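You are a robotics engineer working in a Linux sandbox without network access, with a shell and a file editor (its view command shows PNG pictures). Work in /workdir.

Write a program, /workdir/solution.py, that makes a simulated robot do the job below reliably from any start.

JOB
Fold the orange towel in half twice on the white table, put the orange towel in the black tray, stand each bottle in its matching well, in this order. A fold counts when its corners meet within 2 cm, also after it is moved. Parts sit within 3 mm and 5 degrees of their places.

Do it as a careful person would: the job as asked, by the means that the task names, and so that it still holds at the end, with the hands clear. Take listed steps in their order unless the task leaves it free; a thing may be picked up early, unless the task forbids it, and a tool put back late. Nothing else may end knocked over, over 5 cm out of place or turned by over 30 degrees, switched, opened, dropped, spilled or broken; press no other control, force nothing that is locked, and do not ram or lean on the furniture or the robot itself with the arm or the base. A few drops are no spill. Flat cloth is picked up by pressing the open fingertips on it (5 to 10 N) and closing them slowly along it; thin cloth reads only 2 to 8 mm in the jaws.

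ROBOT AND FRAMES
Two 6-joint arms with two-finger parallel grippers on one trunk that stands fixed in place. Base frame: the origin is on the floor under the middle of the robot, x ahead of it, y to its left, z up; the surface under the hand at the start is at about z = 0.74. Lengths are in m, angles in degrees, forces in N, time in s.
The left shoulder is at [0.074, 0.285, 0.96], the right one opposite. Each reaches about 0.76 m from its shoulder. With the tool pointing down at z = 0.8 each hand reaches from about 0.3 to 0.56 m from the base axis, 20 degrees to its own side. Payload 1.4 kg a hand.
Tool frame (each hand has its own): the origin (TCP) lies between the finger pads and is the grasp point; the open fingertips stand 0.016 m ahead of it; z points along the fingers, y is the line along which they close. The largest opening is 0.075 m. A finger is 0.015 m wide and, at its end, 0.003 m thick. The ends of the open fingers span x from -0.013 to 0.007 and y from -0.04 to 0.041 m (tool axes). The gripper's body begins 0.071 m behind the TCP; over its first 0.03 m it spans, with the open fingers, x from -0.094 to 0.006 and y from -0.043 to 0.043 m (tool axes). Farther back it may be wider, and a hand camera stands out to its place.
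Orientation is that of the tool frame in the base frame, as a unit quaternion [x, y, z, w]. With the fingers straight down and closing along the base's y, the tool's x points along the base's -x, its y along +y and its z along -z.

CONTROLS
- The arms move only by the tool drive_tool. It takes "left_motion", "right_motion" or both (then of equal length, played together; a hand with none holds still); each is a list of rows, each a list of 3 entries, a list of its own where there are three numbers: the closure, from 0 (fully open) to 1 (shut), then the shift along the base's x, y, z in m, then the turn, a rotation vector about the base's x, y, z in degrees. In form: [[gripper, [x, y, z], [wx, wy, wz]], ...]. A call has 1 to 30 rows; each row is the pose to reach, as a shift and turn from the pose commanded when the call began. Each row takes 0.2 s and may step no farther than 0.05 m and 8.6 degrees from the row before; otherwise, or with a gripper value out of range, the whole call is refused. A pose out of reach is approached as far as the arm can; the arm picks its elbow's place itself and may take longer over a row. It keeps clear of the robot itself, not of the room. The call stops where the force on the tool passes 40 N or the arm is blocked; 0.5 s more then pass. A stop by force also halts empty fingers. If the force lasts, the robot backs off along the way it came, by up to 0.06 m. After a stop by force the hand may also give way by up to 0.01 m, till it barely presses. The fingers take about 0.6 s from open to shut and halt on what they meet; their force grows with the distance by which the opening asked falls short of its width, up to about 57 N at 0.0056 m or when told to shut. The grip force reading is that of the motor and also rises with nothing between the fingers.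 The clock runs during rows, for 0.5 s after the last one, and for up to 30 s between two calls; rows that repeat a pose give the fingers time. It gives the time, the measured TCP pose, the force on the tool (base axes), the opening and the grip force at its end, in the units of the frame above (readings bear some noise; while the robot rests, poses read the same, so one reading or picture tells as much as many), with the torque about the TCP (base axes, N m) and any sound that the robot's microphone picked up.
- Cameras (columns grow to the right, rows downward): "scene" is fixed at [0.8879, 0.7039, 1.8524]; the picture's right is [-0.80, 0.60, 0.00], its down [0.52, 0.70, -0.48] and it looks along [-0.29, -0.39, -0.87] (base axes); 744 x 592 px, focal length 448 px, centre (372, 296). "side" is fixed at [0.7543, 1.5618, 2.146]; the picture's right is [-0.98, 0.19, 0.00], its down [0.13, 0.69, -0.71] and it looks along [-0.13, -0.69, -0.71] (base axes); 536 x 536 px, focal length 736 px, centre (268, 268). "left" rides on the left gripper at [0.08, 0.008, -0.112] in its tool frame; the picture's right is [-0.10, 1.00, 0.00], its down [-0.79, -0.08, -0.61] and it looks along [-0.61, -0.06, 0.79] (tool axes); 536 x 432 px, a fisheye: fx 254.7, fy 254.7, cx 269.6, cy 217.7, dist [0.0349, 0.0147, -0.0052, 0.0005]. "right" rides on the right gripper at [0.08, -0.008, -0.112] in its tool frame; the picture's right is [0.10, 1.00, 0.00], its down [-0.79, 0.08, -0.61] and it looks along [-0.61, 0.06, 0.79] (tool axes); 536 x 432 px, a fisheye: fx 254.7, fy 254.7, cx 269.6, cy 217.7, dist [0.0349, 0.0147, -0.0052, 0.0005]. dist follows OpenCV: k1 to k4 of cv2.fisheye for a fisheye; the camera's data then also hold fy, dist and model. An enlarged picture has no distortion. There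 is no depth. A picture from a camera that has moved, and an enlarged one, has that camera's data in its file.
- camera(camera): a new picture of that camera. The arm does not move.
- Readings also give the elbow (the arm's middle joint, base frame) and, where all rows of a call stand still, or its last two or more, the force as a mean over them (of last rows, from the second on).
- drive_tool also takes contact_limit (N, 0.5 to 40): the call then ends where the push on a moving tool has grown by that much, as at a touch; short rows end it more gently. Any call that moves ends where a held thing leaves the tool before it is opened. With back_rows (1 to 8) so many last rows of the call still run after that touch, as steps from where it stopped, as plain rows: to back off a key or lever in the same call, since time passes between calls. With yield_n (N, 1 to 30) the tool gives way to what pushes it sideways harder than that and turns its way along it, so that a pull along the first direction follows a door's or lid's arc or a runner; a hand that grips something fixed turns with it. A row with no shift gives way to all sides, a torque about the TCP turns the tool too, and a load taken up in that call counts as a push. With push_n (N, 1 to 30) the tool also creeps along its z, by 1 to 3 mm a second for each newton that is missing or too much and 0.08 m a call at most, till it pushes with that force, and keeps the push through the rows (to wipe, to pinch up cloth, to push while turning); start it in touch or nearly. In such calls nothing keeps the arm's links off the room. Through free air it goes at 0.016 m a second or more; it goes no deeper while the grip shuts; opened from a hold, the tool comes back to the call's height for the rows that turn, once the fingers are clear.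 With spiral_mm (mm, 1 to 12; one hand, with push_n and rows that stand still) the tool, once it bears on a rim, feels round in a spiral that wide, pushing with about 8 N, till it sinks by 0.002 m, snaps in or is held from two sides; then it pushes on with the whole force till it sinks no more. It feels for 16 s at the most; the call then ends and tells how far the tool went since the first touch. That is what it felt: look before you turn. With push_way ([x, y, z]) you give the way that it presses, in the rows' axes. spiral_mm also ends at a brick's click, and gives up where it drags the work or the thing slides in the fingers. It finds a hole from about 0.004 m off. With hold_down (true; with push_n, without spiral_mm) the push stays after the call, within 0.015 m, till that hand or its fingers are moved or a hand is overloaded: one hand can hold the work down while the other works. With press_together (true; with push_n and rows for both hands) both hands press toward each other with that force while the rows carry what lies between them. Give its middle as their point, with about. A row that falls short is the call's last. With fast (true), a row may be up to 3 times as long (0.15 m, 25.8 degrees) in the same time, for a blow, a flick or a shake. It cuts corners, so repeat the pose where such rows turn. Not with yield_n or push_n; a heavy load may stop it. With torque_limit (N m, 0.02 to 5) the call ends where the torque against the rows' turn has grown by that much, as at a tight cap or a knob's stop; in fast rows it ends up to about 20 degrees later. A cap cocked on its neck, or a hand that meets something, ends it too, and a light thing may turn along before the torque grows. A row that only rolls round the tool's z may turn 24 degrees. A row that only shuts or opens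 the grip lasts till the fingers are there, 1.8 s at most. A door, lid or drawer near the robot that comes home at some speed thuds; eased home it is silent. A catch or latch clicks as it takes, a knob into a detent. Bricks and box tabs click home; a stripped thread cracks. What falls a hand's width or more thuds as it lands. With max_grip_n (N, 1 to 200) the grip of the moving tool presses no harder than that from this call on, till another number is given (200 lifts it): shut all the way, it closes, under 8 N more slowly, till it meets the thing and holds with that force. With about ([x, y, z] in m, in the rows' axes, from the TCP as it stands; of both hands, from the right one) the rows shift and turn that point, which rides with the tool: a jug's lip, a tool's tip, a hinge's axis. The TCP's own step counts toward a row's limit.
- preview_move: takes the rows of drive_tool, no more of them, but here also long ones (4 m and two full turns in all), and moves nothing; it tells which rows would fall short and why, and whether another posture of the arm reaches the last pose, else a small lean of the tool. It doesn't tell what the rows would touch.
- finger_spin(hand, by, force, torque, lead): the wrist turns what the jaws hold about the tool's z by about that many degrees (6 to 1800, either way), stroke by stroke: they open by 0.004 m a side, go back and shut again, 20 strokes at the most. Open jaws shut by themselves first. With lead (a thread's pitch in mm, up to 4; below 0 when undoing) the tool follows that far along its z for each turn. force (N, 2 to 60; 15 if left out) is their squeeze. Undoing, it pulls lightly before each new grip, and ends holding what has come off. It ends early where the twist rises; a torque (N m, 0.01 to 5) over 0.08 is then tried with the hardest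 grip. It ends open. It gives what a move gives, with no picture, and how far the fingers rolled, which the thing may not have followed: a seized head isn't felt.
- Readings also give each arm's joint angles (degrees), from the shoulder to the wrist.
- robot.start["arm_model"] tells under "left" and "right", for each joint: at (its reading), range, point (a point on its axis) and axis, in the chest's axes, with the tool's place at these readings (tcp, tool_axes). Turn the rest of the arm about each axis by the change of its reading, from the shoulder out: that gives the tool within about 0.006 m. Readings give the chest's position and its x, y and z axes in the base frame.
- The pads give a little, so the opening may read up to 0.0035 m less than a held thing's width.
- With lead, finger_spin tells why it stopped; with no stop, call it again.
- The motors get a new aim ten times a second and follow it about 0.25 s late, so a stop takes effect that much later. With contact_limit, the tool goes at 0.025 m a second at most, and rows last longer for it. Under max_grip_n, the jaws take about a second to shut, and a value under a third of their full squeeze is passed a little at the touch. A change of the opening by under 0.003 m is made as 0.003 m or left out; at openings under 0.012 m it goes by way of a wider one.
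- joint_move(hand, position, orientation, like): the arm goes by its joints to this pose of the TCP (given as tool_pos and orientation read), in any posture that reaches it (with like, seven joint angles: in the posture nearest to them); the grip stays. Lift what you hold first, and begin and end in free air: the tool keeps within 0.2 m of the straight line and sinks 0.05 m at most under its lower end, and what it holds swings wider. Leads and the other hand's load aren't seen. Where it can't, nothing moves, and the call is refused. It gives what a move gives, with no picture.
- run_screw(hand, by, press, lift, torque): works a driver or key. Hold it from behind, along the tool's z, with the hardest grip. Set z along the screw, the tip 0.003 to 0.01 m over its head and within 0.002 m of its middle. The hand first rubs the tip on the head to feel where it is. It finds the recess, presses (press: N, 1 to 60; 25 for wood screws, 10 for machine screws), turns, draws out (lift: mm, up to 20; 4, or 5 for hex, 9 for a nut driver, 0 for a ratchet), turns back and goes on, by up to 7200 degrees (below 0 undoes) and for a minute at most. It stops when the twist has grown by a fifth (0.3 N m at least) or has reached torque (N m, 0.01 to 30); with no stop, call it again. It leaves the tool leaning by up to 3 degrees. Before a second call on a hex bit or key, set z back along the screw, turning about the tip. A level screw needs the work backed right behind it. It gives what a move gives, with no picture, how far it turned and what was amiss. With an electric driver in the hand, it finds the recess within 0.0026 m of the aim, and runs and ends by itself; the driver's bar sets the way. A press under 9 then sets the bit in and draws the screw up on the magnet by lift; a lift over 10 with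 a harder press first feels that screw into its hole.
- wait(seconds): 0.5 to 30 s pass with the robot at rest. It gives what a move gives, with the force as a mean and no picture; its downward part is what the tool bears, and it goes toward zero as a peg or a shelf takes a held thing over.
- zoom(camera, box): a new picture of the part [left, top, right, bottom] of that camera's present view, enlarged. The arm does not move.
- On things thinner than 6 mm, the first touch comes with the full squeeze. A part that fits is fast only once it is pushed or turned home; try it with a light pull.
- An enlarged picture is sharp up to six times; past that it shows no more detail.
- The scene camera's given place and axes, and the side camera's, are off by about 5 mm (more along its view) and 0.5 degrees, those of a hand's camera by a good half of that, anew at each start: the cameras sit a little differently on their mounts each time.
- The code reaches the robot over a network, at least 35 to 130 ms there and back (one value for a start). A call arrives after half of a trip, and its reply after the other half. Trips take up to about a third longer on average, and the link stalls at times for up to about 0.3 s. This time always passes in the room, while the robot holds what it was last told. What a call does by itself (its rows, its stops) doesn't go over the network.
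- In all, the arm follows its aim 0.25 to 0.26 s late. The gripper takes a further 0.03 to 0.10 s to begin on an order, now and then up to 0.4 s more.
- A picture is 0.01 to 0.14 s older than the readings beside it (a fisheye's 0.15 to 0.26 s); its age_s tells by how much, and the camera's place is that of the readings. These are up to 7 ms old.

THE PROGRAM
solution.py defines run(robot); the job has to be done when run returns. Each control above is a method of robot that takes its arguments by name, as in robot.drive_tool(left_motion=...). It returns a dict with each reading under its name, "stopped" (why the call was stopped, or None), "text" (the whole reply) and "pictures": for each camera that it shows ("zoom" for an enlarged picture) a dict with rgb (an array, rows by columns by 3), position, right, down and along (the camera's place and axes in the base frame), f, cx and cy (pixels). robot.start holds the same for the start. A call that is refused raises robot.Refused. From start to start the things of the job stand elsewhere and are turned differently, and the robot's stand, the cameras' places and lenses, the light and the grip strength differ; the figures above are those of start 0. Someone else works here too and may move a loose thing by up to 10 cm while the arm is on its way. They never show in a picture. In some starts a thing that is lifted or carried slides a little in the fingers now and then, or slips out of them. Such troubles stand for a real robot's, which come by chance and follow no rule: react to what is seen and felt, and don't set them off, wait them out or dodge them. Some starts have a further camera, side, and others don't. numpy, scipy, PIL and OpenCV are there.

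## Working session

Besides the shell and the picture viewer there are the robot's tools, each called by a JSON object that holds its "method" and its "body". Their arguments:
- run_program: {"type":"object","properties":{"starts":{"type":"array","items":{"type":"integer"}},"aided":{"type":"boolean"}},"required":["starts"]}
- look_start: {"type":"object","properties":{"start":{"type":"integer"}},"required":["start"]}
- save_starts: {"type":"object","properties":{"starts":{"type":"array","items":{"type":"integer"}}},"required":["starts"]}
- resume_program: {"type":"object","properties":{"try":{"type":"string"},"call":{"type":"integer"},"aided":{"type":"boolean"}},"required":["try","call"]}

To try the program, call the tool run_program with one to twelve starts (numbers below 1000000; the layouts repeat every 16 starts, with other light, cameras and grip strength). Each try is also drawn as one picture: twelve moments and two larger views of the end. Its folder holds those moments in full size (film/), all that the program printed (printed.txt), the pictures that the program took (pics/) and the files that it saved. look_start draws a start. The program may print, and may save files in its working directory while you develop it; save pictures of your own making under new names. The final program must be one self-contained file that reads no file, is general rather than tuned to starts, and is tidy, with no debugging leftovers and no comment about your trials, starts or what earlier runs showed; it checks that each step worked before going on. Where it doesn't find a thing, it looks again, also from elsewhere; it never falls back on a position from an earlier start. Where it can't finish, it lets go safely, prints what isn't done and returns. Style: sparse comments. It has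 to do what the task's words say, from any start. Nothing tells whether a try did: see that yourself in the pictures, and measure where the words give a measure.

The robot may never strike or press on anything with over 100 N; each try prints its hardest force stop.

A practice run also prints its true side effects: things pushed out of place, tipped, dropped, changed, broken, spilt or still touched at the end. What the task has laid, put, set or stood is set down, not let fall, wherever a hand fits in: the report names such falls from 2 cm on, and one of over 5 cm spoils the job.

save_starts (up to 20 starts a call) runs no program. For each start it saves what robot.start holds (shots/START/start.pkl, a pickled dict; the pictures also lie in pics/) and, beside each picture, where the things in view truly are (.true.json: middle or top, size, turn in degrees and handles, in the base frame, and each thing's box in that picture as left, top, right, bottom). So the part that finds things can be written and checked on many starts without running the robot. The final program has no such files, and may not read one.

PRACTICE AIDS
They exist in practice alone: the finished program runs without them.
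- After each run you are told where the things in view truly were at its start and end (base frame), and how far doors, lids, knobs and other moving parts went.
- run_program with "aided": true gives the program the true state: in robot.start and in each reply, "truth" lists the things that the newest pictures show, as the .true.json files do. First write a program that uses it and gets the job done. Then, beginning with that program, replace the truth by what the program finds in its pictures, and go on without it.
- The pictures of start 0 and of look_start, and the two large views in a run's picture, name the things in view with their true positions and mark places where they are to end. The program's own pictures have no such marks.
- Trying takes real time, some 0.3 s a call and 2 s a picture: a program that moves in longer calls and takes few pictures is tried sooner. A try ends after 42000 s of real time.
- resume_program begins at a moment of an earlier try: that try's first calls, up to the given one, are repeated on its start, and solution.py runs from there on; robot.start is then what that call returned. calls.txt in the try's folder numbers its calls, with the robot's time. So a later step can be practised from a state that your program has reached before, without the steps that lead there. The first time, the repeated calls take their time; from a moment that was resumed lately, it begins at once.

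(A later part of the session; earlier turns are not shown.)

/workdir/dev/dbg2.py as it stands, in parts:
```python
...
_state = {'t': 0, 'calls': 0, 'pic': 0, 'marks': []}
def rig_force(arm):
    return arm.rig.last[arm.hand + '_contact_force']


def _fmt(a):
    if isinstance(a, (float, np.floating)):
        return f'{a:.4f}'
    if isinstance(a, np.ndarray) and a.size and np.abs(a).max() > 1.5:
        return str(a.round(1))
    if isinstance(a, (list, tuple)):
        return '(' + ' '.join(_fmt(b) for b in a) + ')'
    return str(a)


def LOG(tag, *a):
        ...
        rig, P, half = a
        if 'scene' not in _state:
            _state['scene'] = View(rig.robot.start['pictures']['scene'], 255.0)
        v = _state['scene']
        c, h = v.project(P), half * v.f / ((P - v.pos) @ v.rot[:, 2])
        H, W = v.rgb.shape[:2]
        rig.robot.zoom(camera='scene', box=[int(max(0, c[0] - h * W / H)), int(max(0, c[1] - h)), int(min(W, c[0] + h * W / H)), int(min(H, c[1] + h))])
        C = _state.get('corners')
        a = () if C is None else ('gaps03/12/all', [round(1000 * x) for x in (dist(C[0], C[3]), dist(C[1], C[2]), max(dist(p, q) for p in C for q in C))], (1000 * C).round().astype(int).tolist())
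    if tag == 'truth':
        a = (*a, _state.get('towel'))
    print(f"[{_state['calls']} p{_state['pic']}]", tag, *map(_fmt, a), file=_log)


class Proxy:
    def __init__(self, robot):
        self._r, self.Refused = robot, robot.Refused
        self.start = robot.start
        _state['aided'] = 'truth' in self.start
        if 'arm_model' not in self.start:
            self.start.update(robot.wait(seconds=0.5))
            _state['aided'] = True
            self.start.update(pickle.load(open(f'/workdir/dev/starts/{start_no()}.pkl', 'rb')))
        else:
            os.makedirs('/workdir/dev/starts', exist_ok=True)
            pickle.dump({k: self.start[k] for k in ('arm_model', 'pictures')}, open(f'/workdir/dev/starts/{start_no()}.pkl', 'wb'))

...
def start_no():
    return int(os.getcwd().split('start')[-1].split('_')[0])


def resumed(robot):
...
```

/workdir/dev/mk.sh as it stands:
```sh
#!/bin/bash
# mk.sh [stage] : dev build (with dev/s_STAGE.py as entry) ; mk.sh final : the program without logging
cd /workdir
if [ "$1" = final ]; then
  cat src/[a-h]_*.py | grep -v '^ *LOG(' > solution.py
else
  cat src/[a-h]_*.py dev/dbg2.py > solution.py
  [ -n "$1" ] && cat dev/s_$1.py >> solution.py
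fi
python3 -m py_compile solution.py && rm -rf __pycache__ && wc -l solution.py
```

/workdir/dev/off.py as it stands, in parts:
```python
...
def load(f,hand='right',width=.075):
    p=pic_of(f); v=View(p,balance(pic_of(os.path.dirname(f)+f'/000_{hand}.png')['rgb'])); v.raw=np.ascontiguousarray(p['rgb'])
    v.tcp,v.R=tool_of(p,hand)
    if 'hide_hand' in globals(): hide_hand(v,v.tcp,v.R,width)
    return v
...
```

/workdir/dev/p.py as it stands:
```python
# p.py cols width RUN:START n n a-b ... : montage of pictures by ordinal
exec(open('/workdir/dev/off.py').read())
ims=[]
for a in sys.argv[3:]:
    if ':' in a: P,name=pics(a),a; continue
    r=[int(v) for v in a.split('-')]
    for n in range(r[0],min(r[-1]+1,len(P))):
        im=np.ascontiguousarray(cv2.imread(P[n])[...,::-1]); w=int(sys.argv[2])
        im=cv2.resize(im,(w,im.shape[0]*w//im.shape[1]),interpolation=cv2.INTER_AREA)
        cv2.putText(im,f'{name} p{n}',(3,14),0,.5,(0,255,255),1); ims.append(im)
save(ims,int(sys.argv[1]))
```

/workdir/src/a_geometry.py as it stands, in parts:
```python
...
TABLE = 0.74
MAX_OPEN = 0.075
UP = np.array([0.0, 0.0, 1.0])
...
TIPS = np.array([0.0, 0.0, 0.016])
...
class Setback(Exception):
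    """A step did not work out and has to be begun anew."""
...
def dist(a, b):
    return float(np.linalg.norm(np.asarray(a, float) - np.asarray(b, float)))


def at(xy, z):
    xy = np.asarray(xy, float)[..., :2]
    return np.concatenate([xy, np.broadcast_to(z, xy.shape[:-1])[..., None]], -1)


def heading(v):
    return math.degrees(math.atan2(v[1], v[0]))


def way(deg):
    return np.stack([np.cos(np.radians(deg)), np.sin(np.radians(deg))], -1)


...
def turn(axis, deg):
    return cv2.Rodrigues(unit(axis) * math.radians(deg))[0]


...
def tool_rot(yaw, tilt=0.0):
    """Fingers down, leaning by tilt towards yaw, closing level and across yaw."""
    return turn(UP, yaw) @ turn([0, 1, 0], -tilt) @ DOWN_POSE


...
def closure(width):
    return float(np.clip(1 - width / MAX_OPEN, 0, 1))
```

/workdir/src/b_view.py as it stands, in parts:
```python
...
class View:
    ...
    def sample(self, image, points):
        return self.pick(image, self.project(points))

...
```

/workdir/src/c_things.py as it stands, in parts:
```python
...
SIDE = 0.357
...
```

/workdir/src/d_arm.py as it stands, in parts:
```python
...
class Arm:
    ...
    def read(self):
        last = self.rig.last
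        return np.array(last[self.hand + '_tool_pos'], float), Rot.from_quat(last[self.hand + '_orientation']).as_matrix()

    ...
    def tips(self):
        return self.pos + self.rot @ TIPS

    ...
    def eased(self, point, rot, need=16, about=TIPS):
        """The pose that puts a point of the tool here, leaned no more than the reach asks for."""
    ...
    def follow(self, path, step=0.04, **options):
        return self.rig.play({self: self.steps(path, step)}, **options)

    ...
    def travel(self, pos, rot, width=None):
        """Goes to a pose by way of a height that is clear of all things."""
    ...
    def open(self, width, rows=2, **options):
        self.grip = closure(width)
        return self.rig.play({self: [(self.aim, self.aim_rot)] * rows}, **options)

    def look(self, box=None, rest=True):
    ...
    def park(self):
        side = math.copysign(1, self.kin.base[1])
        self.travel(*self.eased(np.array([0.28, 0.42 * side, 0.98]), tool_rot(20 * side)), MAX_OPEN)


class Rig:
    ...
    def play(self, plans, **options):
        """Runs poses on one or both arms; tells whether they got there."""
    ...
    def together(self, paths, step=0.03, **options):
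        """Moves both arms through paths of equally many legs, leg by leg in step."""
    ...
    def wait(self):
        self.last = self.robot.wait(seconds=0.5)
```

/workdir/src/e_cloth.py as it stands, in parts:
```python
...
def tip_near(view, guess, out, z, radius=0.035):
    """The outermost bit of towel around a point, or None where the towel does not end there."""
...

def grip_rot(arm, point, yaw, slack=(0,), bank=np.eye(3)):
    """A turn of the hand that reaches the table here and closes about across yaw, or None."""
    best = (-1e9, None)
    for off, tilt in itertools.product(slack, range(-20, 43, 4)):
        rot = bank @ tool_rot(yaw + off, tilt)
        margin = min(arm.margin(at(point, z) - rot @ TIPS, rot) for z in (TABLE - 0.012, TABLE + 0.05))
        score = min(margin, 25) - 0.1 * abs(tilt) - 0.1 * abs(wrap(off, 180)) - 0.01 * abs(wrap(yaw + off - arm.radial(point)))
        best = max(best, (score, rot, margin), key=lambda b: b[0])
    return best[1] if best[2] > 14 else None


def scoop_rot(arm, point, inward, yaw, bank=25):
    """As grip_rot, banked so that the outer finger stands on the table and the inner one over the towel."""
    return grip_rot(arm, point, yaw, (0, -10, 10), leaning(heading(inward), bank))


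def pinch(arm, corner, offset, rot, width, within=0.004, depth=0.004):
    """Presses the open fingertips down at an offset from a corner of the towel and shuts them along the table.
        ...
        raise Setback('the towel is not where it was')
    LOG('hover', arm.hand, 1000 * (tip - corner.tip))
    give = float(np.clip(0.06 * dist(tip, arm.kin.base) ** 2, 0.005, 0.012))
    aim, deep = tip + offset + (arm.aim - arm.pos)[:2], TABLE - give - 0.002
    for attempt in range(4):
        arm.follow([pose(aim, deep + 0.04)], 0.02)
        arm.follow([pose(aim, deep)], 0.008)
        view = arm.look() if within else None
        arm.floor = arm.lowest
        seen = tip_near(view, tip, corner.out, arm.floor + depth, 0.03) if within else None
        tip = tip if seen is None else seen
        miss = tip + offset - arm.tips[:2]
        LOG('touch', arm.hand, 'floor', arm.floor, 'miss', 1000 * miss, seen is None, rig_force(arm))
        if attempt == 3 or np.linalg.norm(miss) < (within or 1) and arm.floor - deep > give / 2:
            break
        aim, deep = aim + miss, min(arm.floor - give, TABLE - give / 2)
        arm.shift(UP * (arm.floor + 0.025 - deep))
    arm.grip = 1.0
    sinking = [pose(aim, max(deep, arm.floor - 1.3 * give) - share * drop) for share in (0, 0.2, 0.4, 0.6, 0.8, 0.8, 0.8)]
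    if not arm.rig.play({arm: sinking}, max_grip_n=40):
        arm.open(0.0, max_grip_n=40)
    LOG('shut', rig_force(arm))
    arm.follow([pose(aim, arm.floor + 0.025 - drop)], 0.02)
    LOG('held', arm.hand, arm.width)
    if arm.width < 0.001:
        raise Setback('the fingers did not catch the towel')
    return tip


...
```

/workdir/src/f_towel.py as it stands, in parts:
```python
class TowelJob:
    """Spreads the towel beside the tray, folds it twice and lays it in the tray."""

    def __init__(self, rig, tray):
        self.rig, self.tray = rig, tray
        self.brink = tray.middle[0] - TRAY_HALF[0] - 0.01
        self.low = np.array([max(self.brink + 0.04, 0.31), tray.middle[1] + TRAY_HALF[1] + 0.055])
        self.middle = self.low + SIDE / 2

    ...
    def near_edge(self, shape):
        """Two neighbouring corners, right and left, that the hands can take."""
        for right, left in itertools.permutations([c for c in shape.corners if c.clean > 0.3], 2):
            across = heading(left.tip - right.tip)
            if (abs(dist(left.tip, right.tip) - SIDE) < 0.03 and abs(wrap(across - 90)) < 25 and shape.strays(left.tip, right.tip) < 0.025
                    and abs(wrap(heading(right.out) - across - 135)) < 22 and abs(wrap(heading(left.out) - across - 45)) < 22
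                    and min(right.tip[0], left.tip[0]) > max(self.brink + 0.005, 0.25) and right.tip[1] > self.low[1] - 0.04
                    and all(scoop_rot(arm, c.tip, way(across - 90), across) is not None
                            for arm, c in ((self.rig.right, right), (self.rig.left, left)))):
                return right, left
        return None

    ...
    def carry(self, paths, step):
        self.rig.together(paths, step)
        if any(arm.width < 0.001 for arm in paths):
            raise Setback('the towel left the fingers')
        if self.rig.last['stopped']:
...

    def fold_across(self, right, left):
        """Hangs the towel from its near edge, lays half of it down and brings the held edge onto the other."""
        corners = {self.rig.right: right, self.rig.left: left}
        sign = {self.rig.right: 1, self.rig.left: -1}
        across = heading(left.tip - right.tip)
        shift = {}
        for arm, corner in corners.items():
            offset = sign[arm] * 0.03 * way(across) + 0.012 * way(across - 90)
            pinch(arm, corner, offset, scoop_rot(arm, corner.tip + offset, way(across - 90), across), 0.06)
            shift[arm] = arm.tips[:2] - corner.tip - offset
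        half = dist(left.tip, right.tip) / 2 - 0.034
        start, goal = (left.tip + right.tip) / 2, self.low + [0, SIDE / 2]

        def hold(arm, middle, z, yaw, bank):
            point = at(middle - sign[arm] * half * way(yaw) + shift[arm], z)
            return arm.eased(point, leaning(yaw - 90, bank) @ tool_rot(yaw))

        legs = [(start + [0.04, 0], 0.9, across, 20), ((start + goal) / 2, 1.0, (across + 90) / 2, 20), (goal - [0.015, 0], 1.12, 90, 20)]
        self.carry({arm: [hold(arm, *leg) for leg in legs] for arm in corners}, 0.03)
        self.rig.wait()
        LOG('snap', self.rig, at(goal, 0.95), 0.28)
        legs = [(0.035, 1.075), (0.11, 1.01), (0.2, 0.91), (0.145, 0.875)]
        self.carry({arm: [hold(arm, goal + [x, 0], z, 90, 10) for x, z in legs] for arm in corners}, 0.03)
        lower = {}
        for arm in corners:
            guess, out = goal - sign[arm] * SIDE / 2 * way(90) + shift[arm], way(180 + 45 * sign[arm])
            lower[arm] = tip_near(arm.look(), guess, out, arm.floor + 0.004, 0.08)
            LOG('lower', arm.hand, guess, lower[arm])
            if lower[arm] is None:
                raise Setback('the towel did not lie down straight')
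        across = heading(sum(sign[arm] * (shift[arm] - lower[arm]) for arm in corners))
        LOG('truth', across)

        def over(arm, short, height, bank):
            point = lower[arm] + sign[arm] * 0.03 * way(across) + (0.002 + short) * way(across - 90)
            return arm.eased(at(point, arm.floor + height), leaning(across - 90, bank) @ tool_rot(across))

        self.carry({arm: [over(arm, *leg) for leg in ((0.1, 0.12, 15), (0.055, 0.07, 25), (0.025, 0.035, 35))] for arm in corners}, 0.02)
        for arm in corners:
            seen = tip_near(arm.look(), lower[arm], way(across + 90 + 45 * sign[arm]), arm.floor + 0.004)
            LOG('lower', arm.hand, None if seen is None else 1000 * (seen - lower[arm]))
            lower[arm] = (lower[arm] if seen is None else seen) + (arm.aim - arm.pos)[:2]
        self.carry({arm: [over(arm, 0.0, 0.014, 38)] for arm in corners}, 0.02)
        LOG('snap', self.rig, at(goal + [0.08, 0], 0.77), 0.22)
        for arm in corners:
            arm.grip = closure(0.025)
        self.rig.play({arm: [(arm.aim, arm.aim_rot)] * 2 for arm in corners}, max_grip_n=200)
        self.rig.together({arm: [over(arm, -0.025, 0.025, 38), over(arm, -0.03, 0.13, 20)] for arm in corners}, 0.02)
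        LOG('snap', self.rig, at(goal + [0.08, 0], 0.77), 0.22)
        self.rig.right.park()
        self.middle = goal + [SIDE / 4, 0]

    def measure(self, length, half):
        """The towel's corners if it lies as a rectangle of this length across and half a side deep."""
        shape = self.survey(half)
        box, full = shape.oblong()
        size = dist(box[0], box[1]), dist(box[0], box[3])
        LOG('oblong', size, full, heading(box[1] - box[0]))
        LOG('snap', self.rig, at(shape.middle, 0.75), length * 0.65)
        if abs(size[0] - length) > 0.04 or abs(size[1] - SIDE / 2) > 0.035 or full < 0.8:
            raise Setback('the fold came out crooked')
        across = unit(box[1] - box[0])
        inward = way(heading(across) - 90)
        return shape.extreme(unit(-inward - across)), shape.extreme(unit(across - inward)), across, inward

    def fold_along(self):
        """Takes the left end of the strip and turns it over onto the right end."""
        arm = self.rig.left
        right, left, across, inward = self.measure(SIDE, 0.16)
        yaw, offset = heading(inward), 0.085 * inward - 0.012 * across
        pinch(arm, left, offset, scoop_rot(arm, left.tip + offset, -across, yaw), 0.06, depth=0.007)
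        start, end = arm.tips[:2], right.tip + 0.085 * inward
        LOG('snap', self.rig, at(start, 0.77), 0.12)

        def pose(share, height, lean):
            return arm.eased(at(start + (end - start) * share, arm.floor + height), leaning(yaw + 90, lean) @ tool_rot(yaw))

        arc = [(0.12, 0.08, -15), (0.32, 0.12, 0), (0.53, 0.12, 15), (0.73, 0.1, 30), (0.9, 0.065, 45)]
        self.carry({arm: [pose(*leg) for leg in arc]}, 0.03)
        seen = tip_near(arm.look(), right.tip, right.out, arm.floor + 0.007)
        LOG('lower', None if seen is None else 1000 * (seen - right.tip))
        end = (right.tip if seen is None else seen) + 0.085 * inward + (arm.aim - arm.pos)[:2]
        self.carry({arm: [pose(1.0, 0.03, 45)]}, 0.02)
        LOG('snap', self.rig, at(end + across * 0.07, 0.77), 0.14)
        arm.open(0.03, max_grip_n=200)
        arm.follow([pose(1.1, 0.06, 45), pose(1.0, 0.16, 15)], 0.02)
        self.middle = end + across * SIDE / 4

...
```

```bash
cd /workdir && grep call runs/032_start2/log.txt | sed -n 2,5p | cut -c1-260; grep call runs/032_start7/log.txt | sed -n 1,3p | cut -c1-260; ls runs | grep -v '^03' | tr '\n' ' '; python3 dev/p.py 4 450 032:0 21 032:1 23 032:4 19 22 032:8 22 27 032:12 35 38
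```

```text
[147 p30] call right astray [ -0.3 -46.4  92.8] 8.3000 right hand out of reach, approached as far as the arm can: row 17 (row 17: the arm would meet the other arm; short by 0.009 m and 1.0 degrees)
[148 p30] call right astray [ -0.7 -46.4 129.7] 8.2000 right hand out of reach, approached as far as the arm can: row 1 (row 1: the arm would meet the other arm; short by 0.029 m and 2.0 degrees)
[151 p31] call right astray [  8.5 -38.2 153.7] 8.2000 right hand out of reach, approached as far as the arm can: row 1 (row 1: the arm would meet the other arm; short by 0.02 m and 1.0 degrees)
[152 p31] call right astray [  8.1 -37.9 192.8] 8.2000 right hand out of reach, approached as far as the arm can: row 1 (row 1: the arm would meet the other arm; short by 0.007 m and 0.0 degrees)
[75 p15] call right astray [ -2.4 -71.8  84.6] 13.6000 right hand out of reach, approached as far as the arm can: row 16 (row 16: the arm would meet the other arm; short by 0.035 m and 6.0 degrees)
[76 p15] call right astray [ -1.  -70.9 121. ] 13.3000 right hand out of reach, approached as far as the arm can: row 1 (row 1: the arm would meet the other arm; short by 0.027 m and 3.0 degrees)
[79 p16] call right astray [ -2.2 -71.1 143.8] 13.1000 right hand out of reach, approached as far as the arm can: row 1 (row 1: the arm would meet the other arm; short by 0.018 m and 1.0 degrees)
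002_start3 003_start2 004_start2 005_start18 005_start2 005_start34 005_start50 005_start66 005_start82 007_start114 007_start18 007_start2 007_start34 007_start50 007_start66 007_start82 007_start98 008_start0 008_start1 008_start12 008_start5 008_start7 009_start7 010_start7 011_start7 012_start7 013_start7 014_start7 015_start7 016_start7 017_start7 018_start7 019_start7 020_start7 021_start7 022_start7 023_start7 024_start7 025_start7 026_start7 027_start1 027_start11 027_start7 028_start0 028_start1 028_start12 028_start3 028_start4 028_start6 029_start12 029_start3 029_start6 
```

View /tmp/m.png

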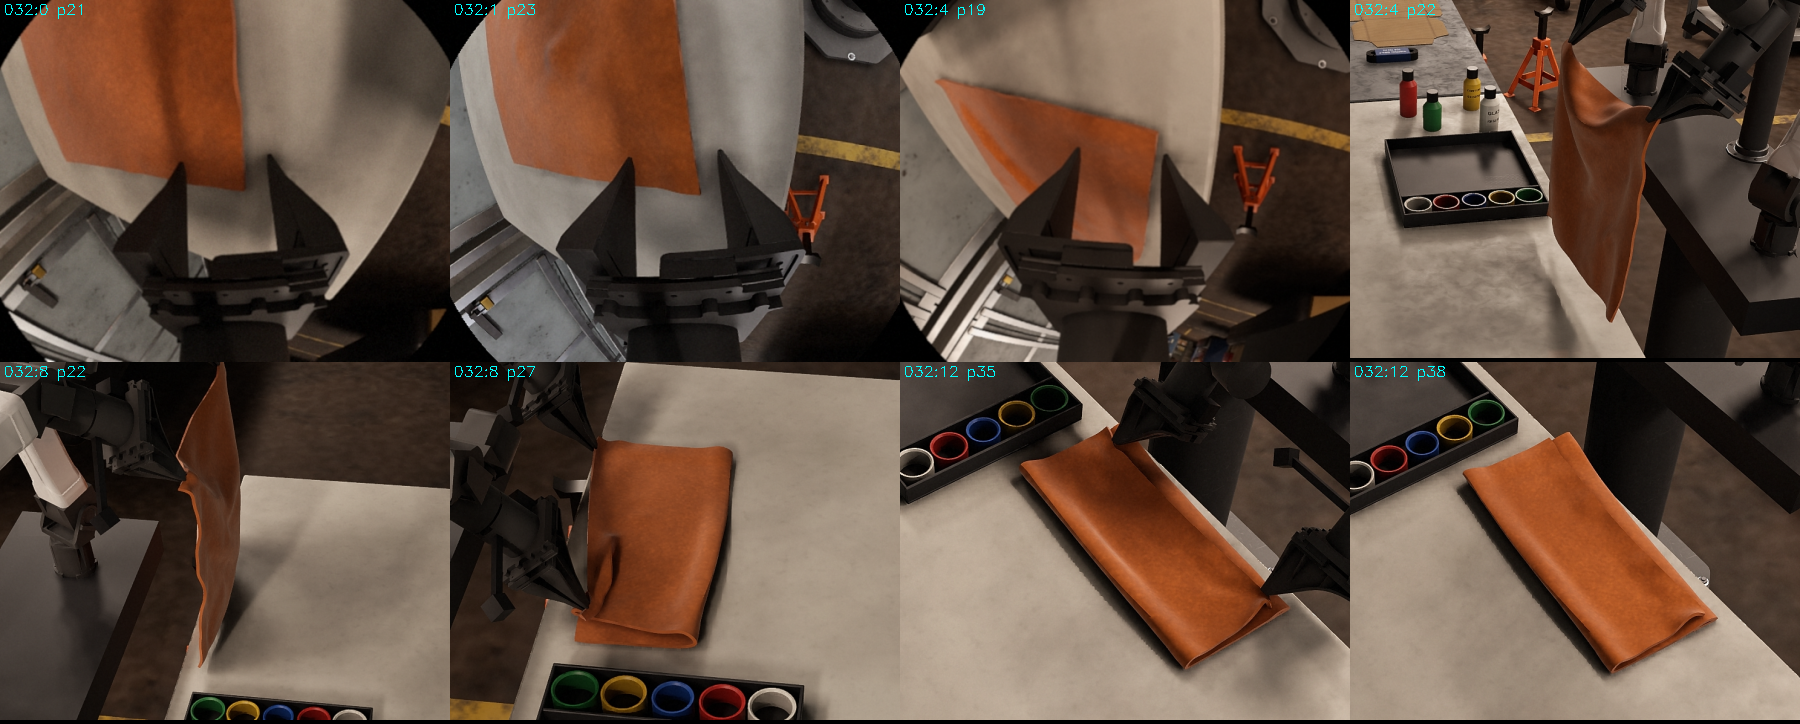

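```bash
cd /workdir && cat dev/e7.py | cut -c1-200; cat dev/tip.py | cut -c1-200; cat runs/018_start7/log.txt | cut -c1-200 | tail -n 12
```

```text
def run(robot):
    rig = dev_rig(robot); L, R = rig.left, rig.right
    T = truth(rig); C = np.array(T['own_corners'])[:, :2]; c = np.array(T['centre'])[:2]
    yaws = {R: 45, L: -45}
    for arm, i in ((R, 1), (L, 0)):
        assert take_tip(arm, C[i], unit(C[i] - c), yaws[arm])
    half = 0.176
    ym, xe = 0.32, 0.20
    def both(*legs, step=0.03):
        rig.together({arm: [hold_pose(arm, [x, ym + half * (1 if arm is L else -1), z], yaws[arm]) for x, z in legs] for arm in (L, R)}, step)
    both((0.33, 0.9), (0.30, 1.0), (xe, 1.13))
    rig.wait(1)
    snap(rig, [0.3, ym, 0.93], 0.3)
    both((xe + 0.07, 1.075), (xe + 0.15, 1.01), (xe + 0.28, 0.90), (xe + 0.2, 0.87))
    snap(rig, [0.35, ym, 0.8], 0.25)
    look(L); look(R)
    C = np.array(rig.truth[0]['own_corners'])[:, :2]
    B = {R: C[2], L: C[3]}
    across = unit(B[L] - B[R]); back = np.array([across[1], -across[0]])
    yaws = {R: heading(back) + 45, L: heading(back) - 45}
    inset = {a: way(yaws[a]) * 0.008 for a in B}
    def to(*legs, step=0.02):
        rig.together({a: [hold_pose(a, at(B[a] + inset[a] + back * d, a.floor + h), yaws[a]) for d, h in legs] for a in B}, step)
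    to((0.10, 0.12), (0.055, 0.07), (0.03, 0.035))
    for a in B:
        seen = tip_near(look(a), B[a], -way(yaws[a]), a.floor + 0.004)
        print('seen', a.hand, 1000 * (seen - B[a]))
        B[a] = seen + (a.aim - a.pos)[:2]
    snap(rig, [0.35, ym, 0.8], 0.25)
    to((0.0, 0.010))
    look(L); look(R)
    snap(rig, [0.35, ym, 0.8], 0.25)
    rig.together({a: [(None, None, 0.6), (None, None, 0.6)] for a in yaws})
    rig.together({a: [(a.aim + UP * 0.1, lean(a, a.aim + UP * 0.1, yaws[a]), None)] for a in yaws}, 0.02)
    rig.together({L: [([0.25, 0.45, 1.0], tool_rot(0, 20), None)], R: [([0.25, -0.1, 1.0], tool_rot(30, 20), None)]})
    snap(rig, [0.35, ym, 0.75], 0.25)

TABLE = 0.74
ENDS = np.array([0.0, 0.0, TIP])


def look(arm):
    rig = arm.rig
    rig.wait(0.5)
    r = rig.robot.camera(camera=arm.hand)
    rig.truth = [t for t in r.get('truth', []) if t['name'] == 'orange towel']
    v = View(r['pictures'][arm.hand])
    if not hasattr(arm, 'white'):
        arm.white = white_of(v.rgb)
    v.hsv = to_hsv(v.rgb, arm.white)
    return v


def tips(arm):
    return arm.pos + arm.rot @ ENDS


def tip_near(view, guess, outward, z, radius=0.04):
    patch = Patch(view, guess, radius, z, 0.001)
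    cloth = patch.sample(is_orange(view.hsv)) > 0.5
    cloth &= np.linalg.norm(patch.xy - guess, axis=-1) < radius
    cloth = cv2.morphologyEx(cloth.astype(np.uint8), cv2.MORPH_OPEN, np.ones((3, 3), np.uint8)) > 0
    if cloth.sum() < 30:
        return None
    p = patch.xy[cloth]
    d = p @ outward
    return p[d > d.max() - 0.0012].mean(0)


def banked(arm, p, yaw, side, bank):
    return turn(np.cross(UP, at(side, 0)), bank) @ level_rot(arm, p, yaw)


def lowest(arm):
    return tips(arm)[2] - abs(arm.rot[2, 1]) * arm.width / 2


def take_tip(arm, tip, outward, yaw, inset=0.010, width=0.045):
    R = level_rot(arm, tip, yaw)
    tcp = lambda xy, z: at(xy, z) - R @ ENDS
    arm.follow([(tcp(tip, 0.87), lean(arm, tcp(tip, 0.87), yaw), closure(width)), (tcp(tip, 0.78), R, None)], step=0.035)
    seen = tip_near(look(arm), tip, outward, TABLE + 0.004)
    print('  hover', arm.hand, 'moved', 1000 * (seen - tip))
    tip = seen
    aim = tip - outward * inset + (arm.aim - arm.pos)[:2]
    deep = TABLE - 0.014
    for k in range(4):
        arm.follow([(tcp(aim, 0.762), R, None)], step=0.02)
        arm.follow([(tcp(aim, deep), R, None)], step=0.008, pressing=True)
        floor = lowest(arm)
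        tip = tip_near(look(arm), tip, outward, floor + 0.004, 0.03)
        miss = tip - outward * inset - tips(arm)[:2]
        show(arm, 'touch'); print('  floor', floor, 'miss', 1000 * miss)
        if abs(miss @ outward) < 0.003 and np.linalg.norm(miss) < 0.007 and floor - deep > 0.005:
            break
        aim = aim + miss
        deep = floor - 0.011
        arm.go(arm.aim + UP * (floor + 0.018 - deep), step=0.02)
    arm.floor = floor
    arm.play([(arm.aim, arm.aim_rot, 1.0)] * 2, pressing=True, max_grip_n=40)
    arm.go(tcp(aim, floor + 0.025), step=0.02)
    show(arm, 'held')
    return arm.width > 0.001




def hold_pose(arm, pos, yaw):
    """Pose that puts the fingertips at pos."""
    pos = np.asarray(pos, float)
    rot = lean(arm, pos, yaw)
    rot = lean(arm, pos - rot @ ENDS, yaw)
    return pos - rot @ ENDS, rot, None


def take(arm, tip, outward, offset, R, width):
    """Pinch with the middle of the fingertips at tip + offset."""
    tcp = lambda xy, z: at(xy, z + abs(R[2, 1]) * width / 2) - R @ ENDS
    arm.follow([(tcp(tip + offset, 0.85), lean(arm, tcp(tip, 0.85), heading(-R[:, 0])), closure(width)), (tcp(tip + offset, 0.785), R, None)], step=0.035)
    seen = tip_near(look(arm), tip, outward, TABLE + 0.008)
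    print('  hover', arm.hand, 'moved', 1000 * (seen - tip))
    tip = seen
    aim = tip + offset + (arm.aim - arm.pos)[:2]
    deep = TABLE - 0.014
    for k in range(4):
        arm.follow([(tcp(aim, 0.768), R, None)], step=0.02)
        arm.follow([(tcp(aim, deep), R, None)], step=0.008, pressing=True)
        floor = lowest(arm)
        tip = tip_near(look(arm), tip, outward, floor + 0.007, 0.03)
        miss = tip + offset - tips(arm)[:2]
        show(arm, 'touch'); print('  floor', floor, 'miss', 1000 * miss)
        if np.linalg.norm(miss) < 0.005 and floor - deep > 0.005:
            break
        aim = aim + miss
        deep = floor - 0.011
        arm.go(arm.aim + UP * (floor + 0.025 - deep), step=0.02)
    arm.floor = floor
    arm.play([(arm.aim - UP * abs(R[2, 1]) * width / 2, arm.aim_rot, 1.0)] * 2, pressing=True, max_grip_n=40)
    arm.go(at(aim, floor + 0.025) - R @ ENDS, step=0.02)
    show(arm, 'held')
    return arm.width > 0.001


def spread(rig):
    T = truth(rig); C = np.array(T['own_corners']); print('  corners rel', (1000 * (C - C.mean(0))).round(0).tolist(), C.mean(0), T['top_z'], T['lies_open'])
    return C
touch t=141.6 pos=[0.3049 0.5013 0.7581] err=[-0.7326 -1.4943 16.1   ] rot=[-0.2 -0.2 -0.3] F=[-1.7 -1.8 11.6] w=0.0445 gf=0.1 stop=None
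  floor 0.7419933525569434 miss [-2.7475  1.5484]
touch t=146.2 pos=[0.3026 0.5026 0.7564] err=[-0.2852 -1.7427  9.4066] rot=[-0.  -0.1 -0.3] F=[-1.  -1.   5.4] w=0.0447 gf=0.1 stop=None
  floor 0.7403828251620997 miss [-0.0969 -2.1267]
held t=149.7 pos=[0.2974 0.4995 0.781 ] err=[-5.4852 -4.8427 -0.3828] rot=[-0.5  0.9 -0.3] F=[ 1.4  0.3 -2.1] w=0.0047 gf=49.5 stop=None
  towel [[0.191, 0.492, 1.122], [0.203, 0.145, 1.119], [0.27, 0.165, 0.786], [0.227, 0.514, 0.81]] 0.13 1.125
  towel [[0.393, 0.491, 0.872], [0.4, 0.142, 0.865], [0.282, 0.161, 0.743], [0.304, 0.519, 0.744]] 0.55 0.88
seen right [-5.6667  9.3333]
seen left [1.8 2.2]
  towel [[0.333, 0.506, 0.78], [0.324, 0.157, 0.781], [0.282, 0.161, 0.743], [0.304, 0.519, 0.744]] 0.54 0.788
  towel [[0.308, 0.515, 0.757], [0.289, 0.166, 0.754], [0.271, 0.167, 0.743], [0.303, 0.52, 0.744]] 0.51 0.766
  towel [[0.307, 0.507, 0.759], [0.273, 0.169, 0.753], [0.272, 0.166, 0.743], [0.302, 0.52, 0.743]] 0.52 0.768
```

```bash
cd /workdir && python3 dev/p.py 3 536 031:1 31 34 031:3 33 36 032:3 33 36
```

```text
(no output)
```

View /tmp/m.png

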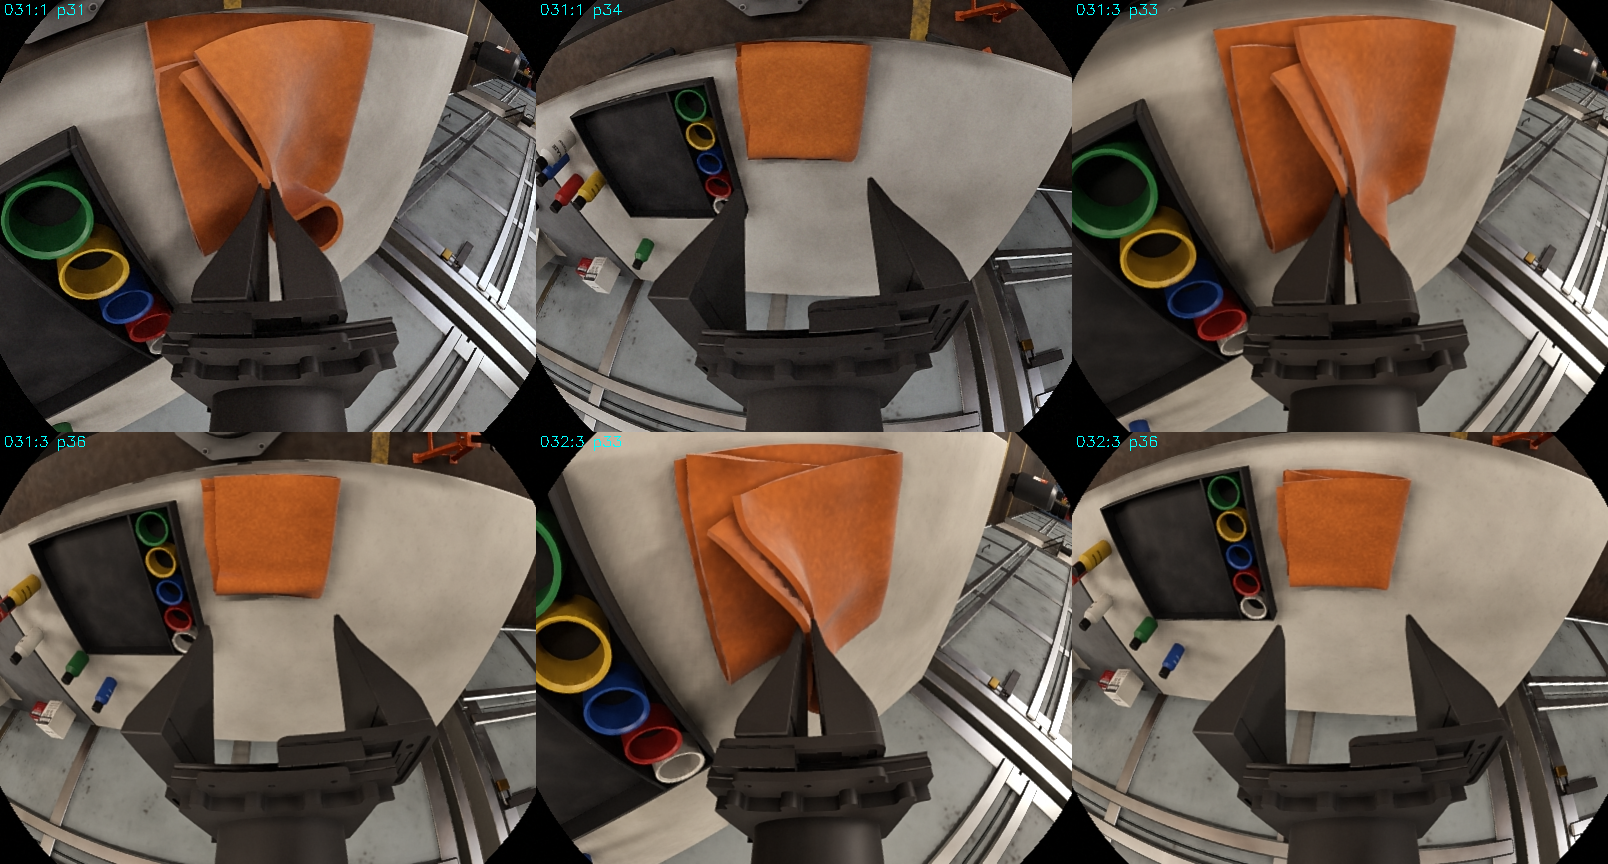

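```bash
cd /workdir && cat > dev/s_rub.py <<'E'


def corners(rig):
    rig.robot.camera(camera='left')
    return _state['corners'].copy()


def stage(robot):
    rig, tray = resumed(robot)
    arm = rig.left
    arm.travel(*arm.eased(np.array([0.4, 0.3, 0.95]), tool_rot(0)), MAX_OPEN)
    for depth, inset, move in ((0.0, (0.05, -0.04), (0.02, 0)), (0.0, (0.05, -0.04), (-0.02, 0)), (-0.005, (0.05, -0.04), (0.02, 0)), (-0.005, (0.03, -0.03), (-0.02, 0)),
                               (0.004, (0.04, -0.03), (0.0, -0.015)), (0.004, (0.04, -0.03), (0.0, 0.015)), (0.002, (0.07, -0.05), (0.05, 0))):
        C = corners(rig)
        p = C[2, :2] + inset
        rot = tool_rot(0)
        pose = lambda xy, z: (at(xy, z) - rot @ TIPS, rot)
        arm.travel(*pose(p, 0.79), 0.0)
        arm.follow([pose(p, 0.765)], 0.01)
        arm.follow([pose(p, 0.746 + depth)], 0.005)
        a, f = arm.tips, rig_force(arm)
        arm.follow([pose(p + move, 0.746 + depth)], 0.004)
        b = arm.tips
        arm.follow([pose(p + move, 0.82)], 0.02)
        D = corners(rig)
        LOG('rub', depth, move, 'z', a[2], f, 'went', 1000 * (b - a), 'corners', (1000 * (D - C)[:, :2]).round().astype(int).tolist())
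E
dev/mk.sh rub; grep -n "stage fold2" runs/032_start3/log.txt
```

```text
1152 solution.py
43:[116 p27] stage fold2
```

{"method": "resume_program", "body": {"try": "032_start3", "call": 116, "aided": true}}

```text
start 3: the program ran to its end; ended at 161 s after 0 calls; force stops 0; side effects: none; picture: runs/033_start3/film.png
truly, at the start (base frame, m): orange towel middle [0.486, 0.254, 0.76], its own corners [[0.396, 0.308, 0.743], [0.38, 0.19, 0.743], [0.67, 0.215, 0.745], [0.472, 0.356, 0.745]], 33% lying open; white table top [0.6, 0.065, 0.74], turned -90.0 degrees; black tray top [0.42, -0.158, 0.744], turned -90.0 degrees; glaze bottle middle [0.506, -0.456, 0.795], turned -60.0 degrees; polish bottle middle [0.4, -0.483, 0.795], turned 138.0 degrees; sealant bottle middle [0.682, -0.286, 0.79], turned 160.0 degrees; compound bottle middle [0.368, -0.352, 0.79], turned 158.0 degrees; wax bottle middle [0.59, -0.333, 0.785], turned 37.0 degrees; black tray middle [0.42, -0.125, 0.755], turned -90.0 degrees; timing belt middle [0.48, -0.785, 0.751], turned 0.0 degrees; brown kit box lid flap middle [0.435, -0.891, 0.741], turned to 0.0 degrees (shut 90.0, open 0.0)
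truly, at the end (base frame, m): orange towel middle [0.391, 0.26, 0.746], its own corners [[0.295, 0.093, 0.749], [0.297, 0.087, 0.743], [0.308, 0.442, 0.743], [0.316, 0.437, 0.756]], 52% lying open; white table top [0.6, 0.065, 0.74], turned -90.0 degrees; black tray top [0.42, -0.158, 0.744], turned -90.0 degrees; glaze bottle middle [0.506, -0.456, 0.795], turned -60.0 degrees; polish bottle middle [0.4, -0.483, 0.795], turned 138.0 degrees; sealant bottle middle [0.682, -0.286, 0.79], turned 160.0 degrees; compound bottle middle [0.368, -0.352, 0.79], turned 158.0 degrees; wax bottle middle [0.59, -0.333, 0.785], turned 37.0 degrees; black tray middle [0.42, -0.125, 0.755], turned -90.0 degrees
truly, parts that move: brown kit box lid flap turns from 90 (shut) to 0 (open) degrees: 0 at the start, 0 to 0 on the way, 0 at the end
```

```bash
cd /workdir; cat runs/033*/log.txt | cut -c1-220
```

```text
[0 p0] crash Traceback (most recent call last):
  File "solution.py", line 1123, in run
    globals().get('stage', _run)(Proxy(robot))
    ~~~~~~~~~~~~~~~~~~~~~~~~~~~~^^^^^^^^^^^^^^
  File "solution.py", line 1135, in stage
    rig, tray = resumed(robot)
                ~~~~~~~^^^^^^^
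  File "solution.py", line 1108, in resumed
    rig = Rig(robot)
  File "solution.py", line 580, in __init__
    self.left, self.right = Arm(self, 'left'), Arm(self, 'right')
                            ~~~^^^^^^^^^^^^^^
  File "solution.py", line 423, in __init__
    self.white, self.floor = balance(start['pictures'][hand]['rgb']), TABLE
                                     ~~~~~~~~~~~~~~~~~^^^^^^
KeyError: 'left'
```

```bash
cd /workdir && python3 - <<'E'
import pickle
s=pickle.load(open('shots/3/start.pkl','rb')); pickle.dump({k:s[k] for k in ('arm_model','pictures')},open('dev/starts/3.pkl','wb'))
p='dev/dbg2.py'; t=open(p).read()
t=t.replace("if 'arm_model' not in self.start:","if self.start['time'] > 0.1:")
open(p,'w').write(t)
E
dev/mk.sh rub
```

```text
1152 solution.py
```

{"method": "resume_program", "body": {"try": "032_start3", "call": 116, "aided": true}}

```text
start 3: the program ran to its end; ended at 217 s after 51 calls; force stops 0; side effects: none; picture: runs/034_start3/film.png
truly, at the start (base frame, m): orange towel middle [0.486, 0.254, 0.76], its own corners [[0.396, 0.308, 0.743], [0.38, 0.19, 0.743], [0.67, 0.215, 0.745], [0.472, 0.356, 0.745]], 33% lying open; white table top [0.6, 0.065, 0.74], turned -90.0 degrees; black tray top [0.42, -0.158, 0.744], turned -90.0 degrees; glaze bottle middle [0.506, -0.456, 0.795], turned -60.0 degrees; polish bottle middle [0.4, -0.483, 0.795], turned 138.0 degrees; sealant bottle middle [0.682, -0.286, 0.79], turned 160.0 degrees; compound bottle middle [0.368, -0.352, 0.79], turned 158.0 degrees; wax bottle middle [0.59, -0.333, 0.785], turned 37.0 degrees; black tray middle [0.42, -0.125, 0.755], turned -90.0 degrees; timing belt middle [0.48, -0.785, 0.751], turned 0.0 degrees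; brown kit box lid flap middle [0.435, -0.891, 0.741], turned to 0.0 degrees (shut 90.0, open 0.0)
truly, at the end (base frame, m): orange towel middle [0.41, 0.265, 0.746], its own corners [[0.289, 0.114, 0.749], [0.29, 0.108, 0.743], [0.361, 0.458, 0.743], [0.368, 0.452, 0.756]], 52% lying open; white table top [0.6, 0.065, 0.74], turned -90.0 degrees; black tray top [0.42, -0.158, 0.744], turned -90.0 degrees; glaze bottle middle [0.506, -0.456, 0.795], turned -60.0 degrees; polish bottle middle [0.4, -0.483, 0.795], turned 138.0 degrees; sealant bottle middle [0.682, -0.286, 0.79], turned 160.0 degrees; compound bottle middle [0.368, -0.352, 0.79], turned 158.0 degrees; wax bottle middle [0.59, -0.333, 0.785], turned 37.0 degrees; black tray middle [0.42, -0.125, 0.755], turned -90.0 degrees
truly, parts that move: brown kit box lid flap turns from 90 (shut) to 0 (open) degrees: 0 at the start, 0 to 0 on the way, 0 at the end
```

```bash
cd /workdir; cat runs/034*/log.txt | cut -c1-220
```

```text
[8 p2] rub 0.0000 (0.0200 0) z 0.7505 (-0.5000 0.3000 1.0000) went [13.5 -0.8 -0.4] corners ((-1 2) (-1 1) (13 3) (13 2))
[15 p4] rub 0.0000 (-0.0200 0) z 0.7504 (0.2000 0.4000 1.9000) went [-13.2   1.5  -0.4] corners ((1 -1) (1 0) (-14 -3) (-14 -2))
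[22 p6] rub -0.0050 (0.0200 0) z 0.7485 (-2.3000 -1.2000 6.1000) went [ 9.6 -2.8  0.1] corners ((0 0) (0 0) (10 2) (10 1))
[29 p8] rub -0.0050 (-0.0200 0) z 0.7486 (-4.7000 0.1000 4.8000) went [-7.1  3.   0.1] corners ((0 0) (0 0) (-10 -2) (-10 -1))
[36 p10] rub 0.0040 (0.0000 -0.0150) z 0.7521 (-2.1000 -0.5000 1.8000) went [ -0.9 -14.   -1. ] corners ((0 0) (0 0) (-1 -5) (0 -5))
[43 p12] rub 0.0040 (0.0000 0.0150) z 0.7541 (-0.3000 -0.3000 0.4000) went [-0.8 13.5 -2. ] corners ((0 0) (0 0) (1 9) (1 8))
[50 p14] rub 0.0020 (0.0500 0) z 0.7524 (-0.1000 -1.0000 1.3000) went [46.2 -0.8 -0.9] corners ((-6 20) (-7 20) (54 12) (52 12))
[50 p14] end 216.9000
```

```bash
cd /workdir && python3 - <<'E'
p='src/e_cloth.py'; s=open(p).read()
old=s[s.index("    cloth = cv2.morphologyEx(cloth.astype"):s.index("def grip_rot")]
new='''    count, labels, stats, _ = cv2.connectedComponentsWithStats(cv2.morphologyEx(cloth.astype(np.uint8), cv2.MORPH_OPEN, np.ones((3, 3), np.uint8)))
    if count < 2 or stats[1:, cv2.CC_STAT_AREA].max() < 30:
        return None
    points = grid[labels == 1 + stats[1:, cv2.CC_STAT_AREA].argmax()]
    reach = points @ out
    tip = points[reach > reach.max() - 0.0012].mean(0)
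    return tip if dist(tip, guess) < radius - 0.004 and view.sample(view.clear, at([tip + 0.004 * out], z))[0] > 0.5 else None


'''
s=s.replace(old,new)
s=s.replace("""        arm.floor = arm.lowest
""","""        if abs(arm.lowest - TABLE) > 0.025:
            raise Setback('the hand did not get down to the table')
        arm.floor = arm.lowest
""")
s=s.replace("(0, 0.2, 0.4, 0.6, 0.8, 0.8, 0.8)","(0.1, 0.35, 0.6, 0.85, 1, 1, 1)")
s=s.replace("    LOG('shut', rig_force(arm))\n","")
open(p,'w').write(s)
p='src/f_towel.py'; s=open(p).read()
s=s.replace("""                    and all(scoop_rot(arm, c.tip, way(across - 90), across) is not None
                            for arm, c in ((self.rig.right, right), (self.rig.left, left)))):""","""                    and grip_rot(self.rig.right, right.tip, across - 45, ASKEW) is not None
                    and grip_rot(self.rig.left, left.tip, across - 135, ASKEW) is not None):""")
s=s.replace("class TowelJob:","ASKEW = (0, -8, 8, -16, 16)\nINSET = 0.013\n\n\nclass TowelJob:")
old=s[s.index("    def fold_across"):s.index("    def measure")]
new='''    def fold_across(self, right, left):
        """Hangs the towel from its near edge, lays half of it down and brings the held edge onto the other."""
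        sign = {self.rig.left: -1, self.rig.right: 1}
        across, turns, shift = heading(left.tip - right.tip), {}, {}
        for arm, corner in zip(sign, (left, right)):
            inward = across - 90 + 45 * sign[arm]
            rot = grip_rot(arm, corner.tip, inward, ASKEW)
            shift[arm] = pinch(arm, corner, INSET * way(inward), rot, 0.055, 0.003) - corner.tip
            turns[arm] = turn(UP, -across) @ rot
            LOG('stub', arm, corner.out)

        def hold(arm, tip, z, across):
            point = at(tip + INSET * way(across - 90 + 45 * sign[arm]), z)
            return arm.eased(point, turn(UP, across) @ turns[arm])

        def edge(middle, z, across=90):
            return {arm: hold(arm, middle - sign[arm] * half * way(across) + shift[arm], z, across) for arm in sign}

        def sweep(legs, step):
            self.carry({arm: [leg[arm] for leg in legs] for arm in sign}, step)

        half = min(dist(left.tip, right.tip), SIDE) / 2 - 0.002
        start, goal = (left.tip + right.tip) / 2, self.low + [0, SIDE / 2]
        sweep([edge(start + [0.04, 0], 0.9, across), edge((start + goal) / 2, 1.0, (across + 90) / 2), edge(goal - [0.07, 0], 1.125)], 0.03)
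        self.rig.wait()
        LOG('snap', self.rig, at(goal, 0.95), 0.28)
        legs = [(-0.02, 1.07), (0.07, 1.02), (0.16, 1.01), (0.19, 0.92), (0.135, 0.875), (0.06, 0.83)]
        sweep([edge(goal + [x, 0], z) for x, z in legs], 0.03)
        lower = {}
        for arm in sign:
            guess = goal - sign[arm] * SIDE / 2 * way(90) + shift[arm]
            lower[arm] = tip_near(arm.look(), guess, way(180 + 45 * sign[arm]), arm.floor + 0.004, 0.07)
            LOG('lower', arm.hand, guess, lower[arm])
            if lower[arm] is None:
                raise Setback('the towel did not lie down straight')
        across = heading(sum(sign[arm] * (shift[arm] - lower[arm]) for arm in sign))
        LOG('truth', across)
        over = lambda short, height: {arm: hold(arm, lower[arm] + short * way(across - 90), arm.floor + height, across) for arm in sign}
        sweep([over(0.02, 0.035)], 0.02)
        for arm in sign:
            seen = tip_near(arm.look(), lower[arm], way(across + 90 + 45 * sign[arm]), arm.floor + 0.004)
            LOG('lower', arm.hand, None if seen is None else 1000 * (seen - lower[arm]))
            lower[arm] = (lower[arm] if seen is None else seen) + (arm.aim - arm.pos)[:2]
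        sweep([over(0.0, 0.02), over(0.0, 0.011)], 0.01)
        LOG('landed', self.rig)
        LOG('snap', self.rig, at(goal + [0.08, 0], 0.77), 0.22)
        for arm in sign:
            arm.grip = closure(0.045)
        self.rig.play({arm: [(arm.aim, arm.aim_rot)] * 2 for arm in sign}, max_grip_n=200)
        self.rig.together({arm: [over(-0.005, 0.04)[arm], over(0.0, 0.12)[arm]] for arm in sign}, 0.02)
        LOG('landed', self.rig)
        LOG('snap', self.rig, at(goal + [0.08, 0], 0.77), 0.22)
        self.rig.right.park()
        self.middle = goal + [SIDE / 4, 0]

'''
s=s.replace(old,new)
s=s.replace("0.085 * inward","REACH * inward").replace("INSET = 0.013","INSET = 0.013\nREACH = 0.05")
s=s.replace("""        self.carry({arm: [pose(1.0, 0.03, 45)]}, 0.02)
""","""        self.carry({arm: [pose(1.0, 0.03, 45)]}, 0.02)
        LOG('landed', self.rig, 'left')
""")
open(p,'w').write(s)
p='dev/dbg2.py'; s=open(p).read()
s=s.replace("""    if tag == 'truth':""","""    if tag == 'stub':
        arm, out = a
        seen = tip_near(arm.look(), arm.tips[:2], out, arm.tips[2] + 0.003, 0.04)
        C = _state['corners']
        a = (arm.hand, None if seen is None else 1000 * (seen - arm.tips[:2]), 1000 * (C[np.linalg.norm(C - arm.tips, axis=1).argmin()] - arm.tips))
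    if tag == 'landed':
        for arm in (a[0].left, a[0].right)[:3 - len(a)]:
            arm.look([120, 0, 420, 242])
        a = [round(arm.lowest - arm.floor, 4) for arm in (a[0].left, a[0].right)]
    if tag == 'truth':""")
s=s.replace("""        a = () if C is None else ('gaps03/12/all', [round(1000 * x) for x in (dist(C[0], C[3]), dist(C[1], C[2]), max(dist(p, q) for p in C for q in C))], (1000 * C).round().astype(int).tolist())""",
"""        a = () if C is None else stack(C)""")
s=s.replace("def _fmt(a):","""def stack(C):
    M = (1000 * C).round().astype(int)
    if max(dist(p, q) for p in C for q in C) < 0.1:
        M = M[np.argsort(M[:, 2])]
        return ('ALL', round(1000 * max(dist(p[:2], q[:2]) for p in C for q in C)), M[0].tolist(), (M[1:] - M[0]).tolist())
    M = M[np.argsort(M[:, 1])]
    out = []
    for pair in (M[:2], M[2:]):
        pair = pair[np.argsort(pair[:, 2])]
        out += [pair[0].tolist(), (pair[1] - pair[0]).tolist()]
    return out


def _fmt(a):""")
open(p,'w').write(s)
open('dev/s_var.py','w').write('''

REACH = (0.04, 0.06)[start_no() % 2]
''')
open('dev/lg.sh','w').write('''#!/bin/bash
# lg.sh RUN FROM PATTERN [starts]
cd /workdir/runs; r=$1; f=$2; p=$3; shift 3
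for d in $(if [ $# = 0 ]; then ls -d ${r}_start* | sort -V; else for s in $@; do echo ${r}_start$s; done; fi); do echo "== $d"; sed -n "/$f/,\\$p" $d/log.txt | grep -E "$p|Setback|Error|Refused" | grep -v '^  ' | sed 's/0\\.\\([0-9][0-9][0-9][0-9]\\)/.\\1/g' | cut -c1-${W:-150}; done
''')
E
chmod +x dev/lg.sh; dev/mk.sh var
```

```text
1162 solution.py
```

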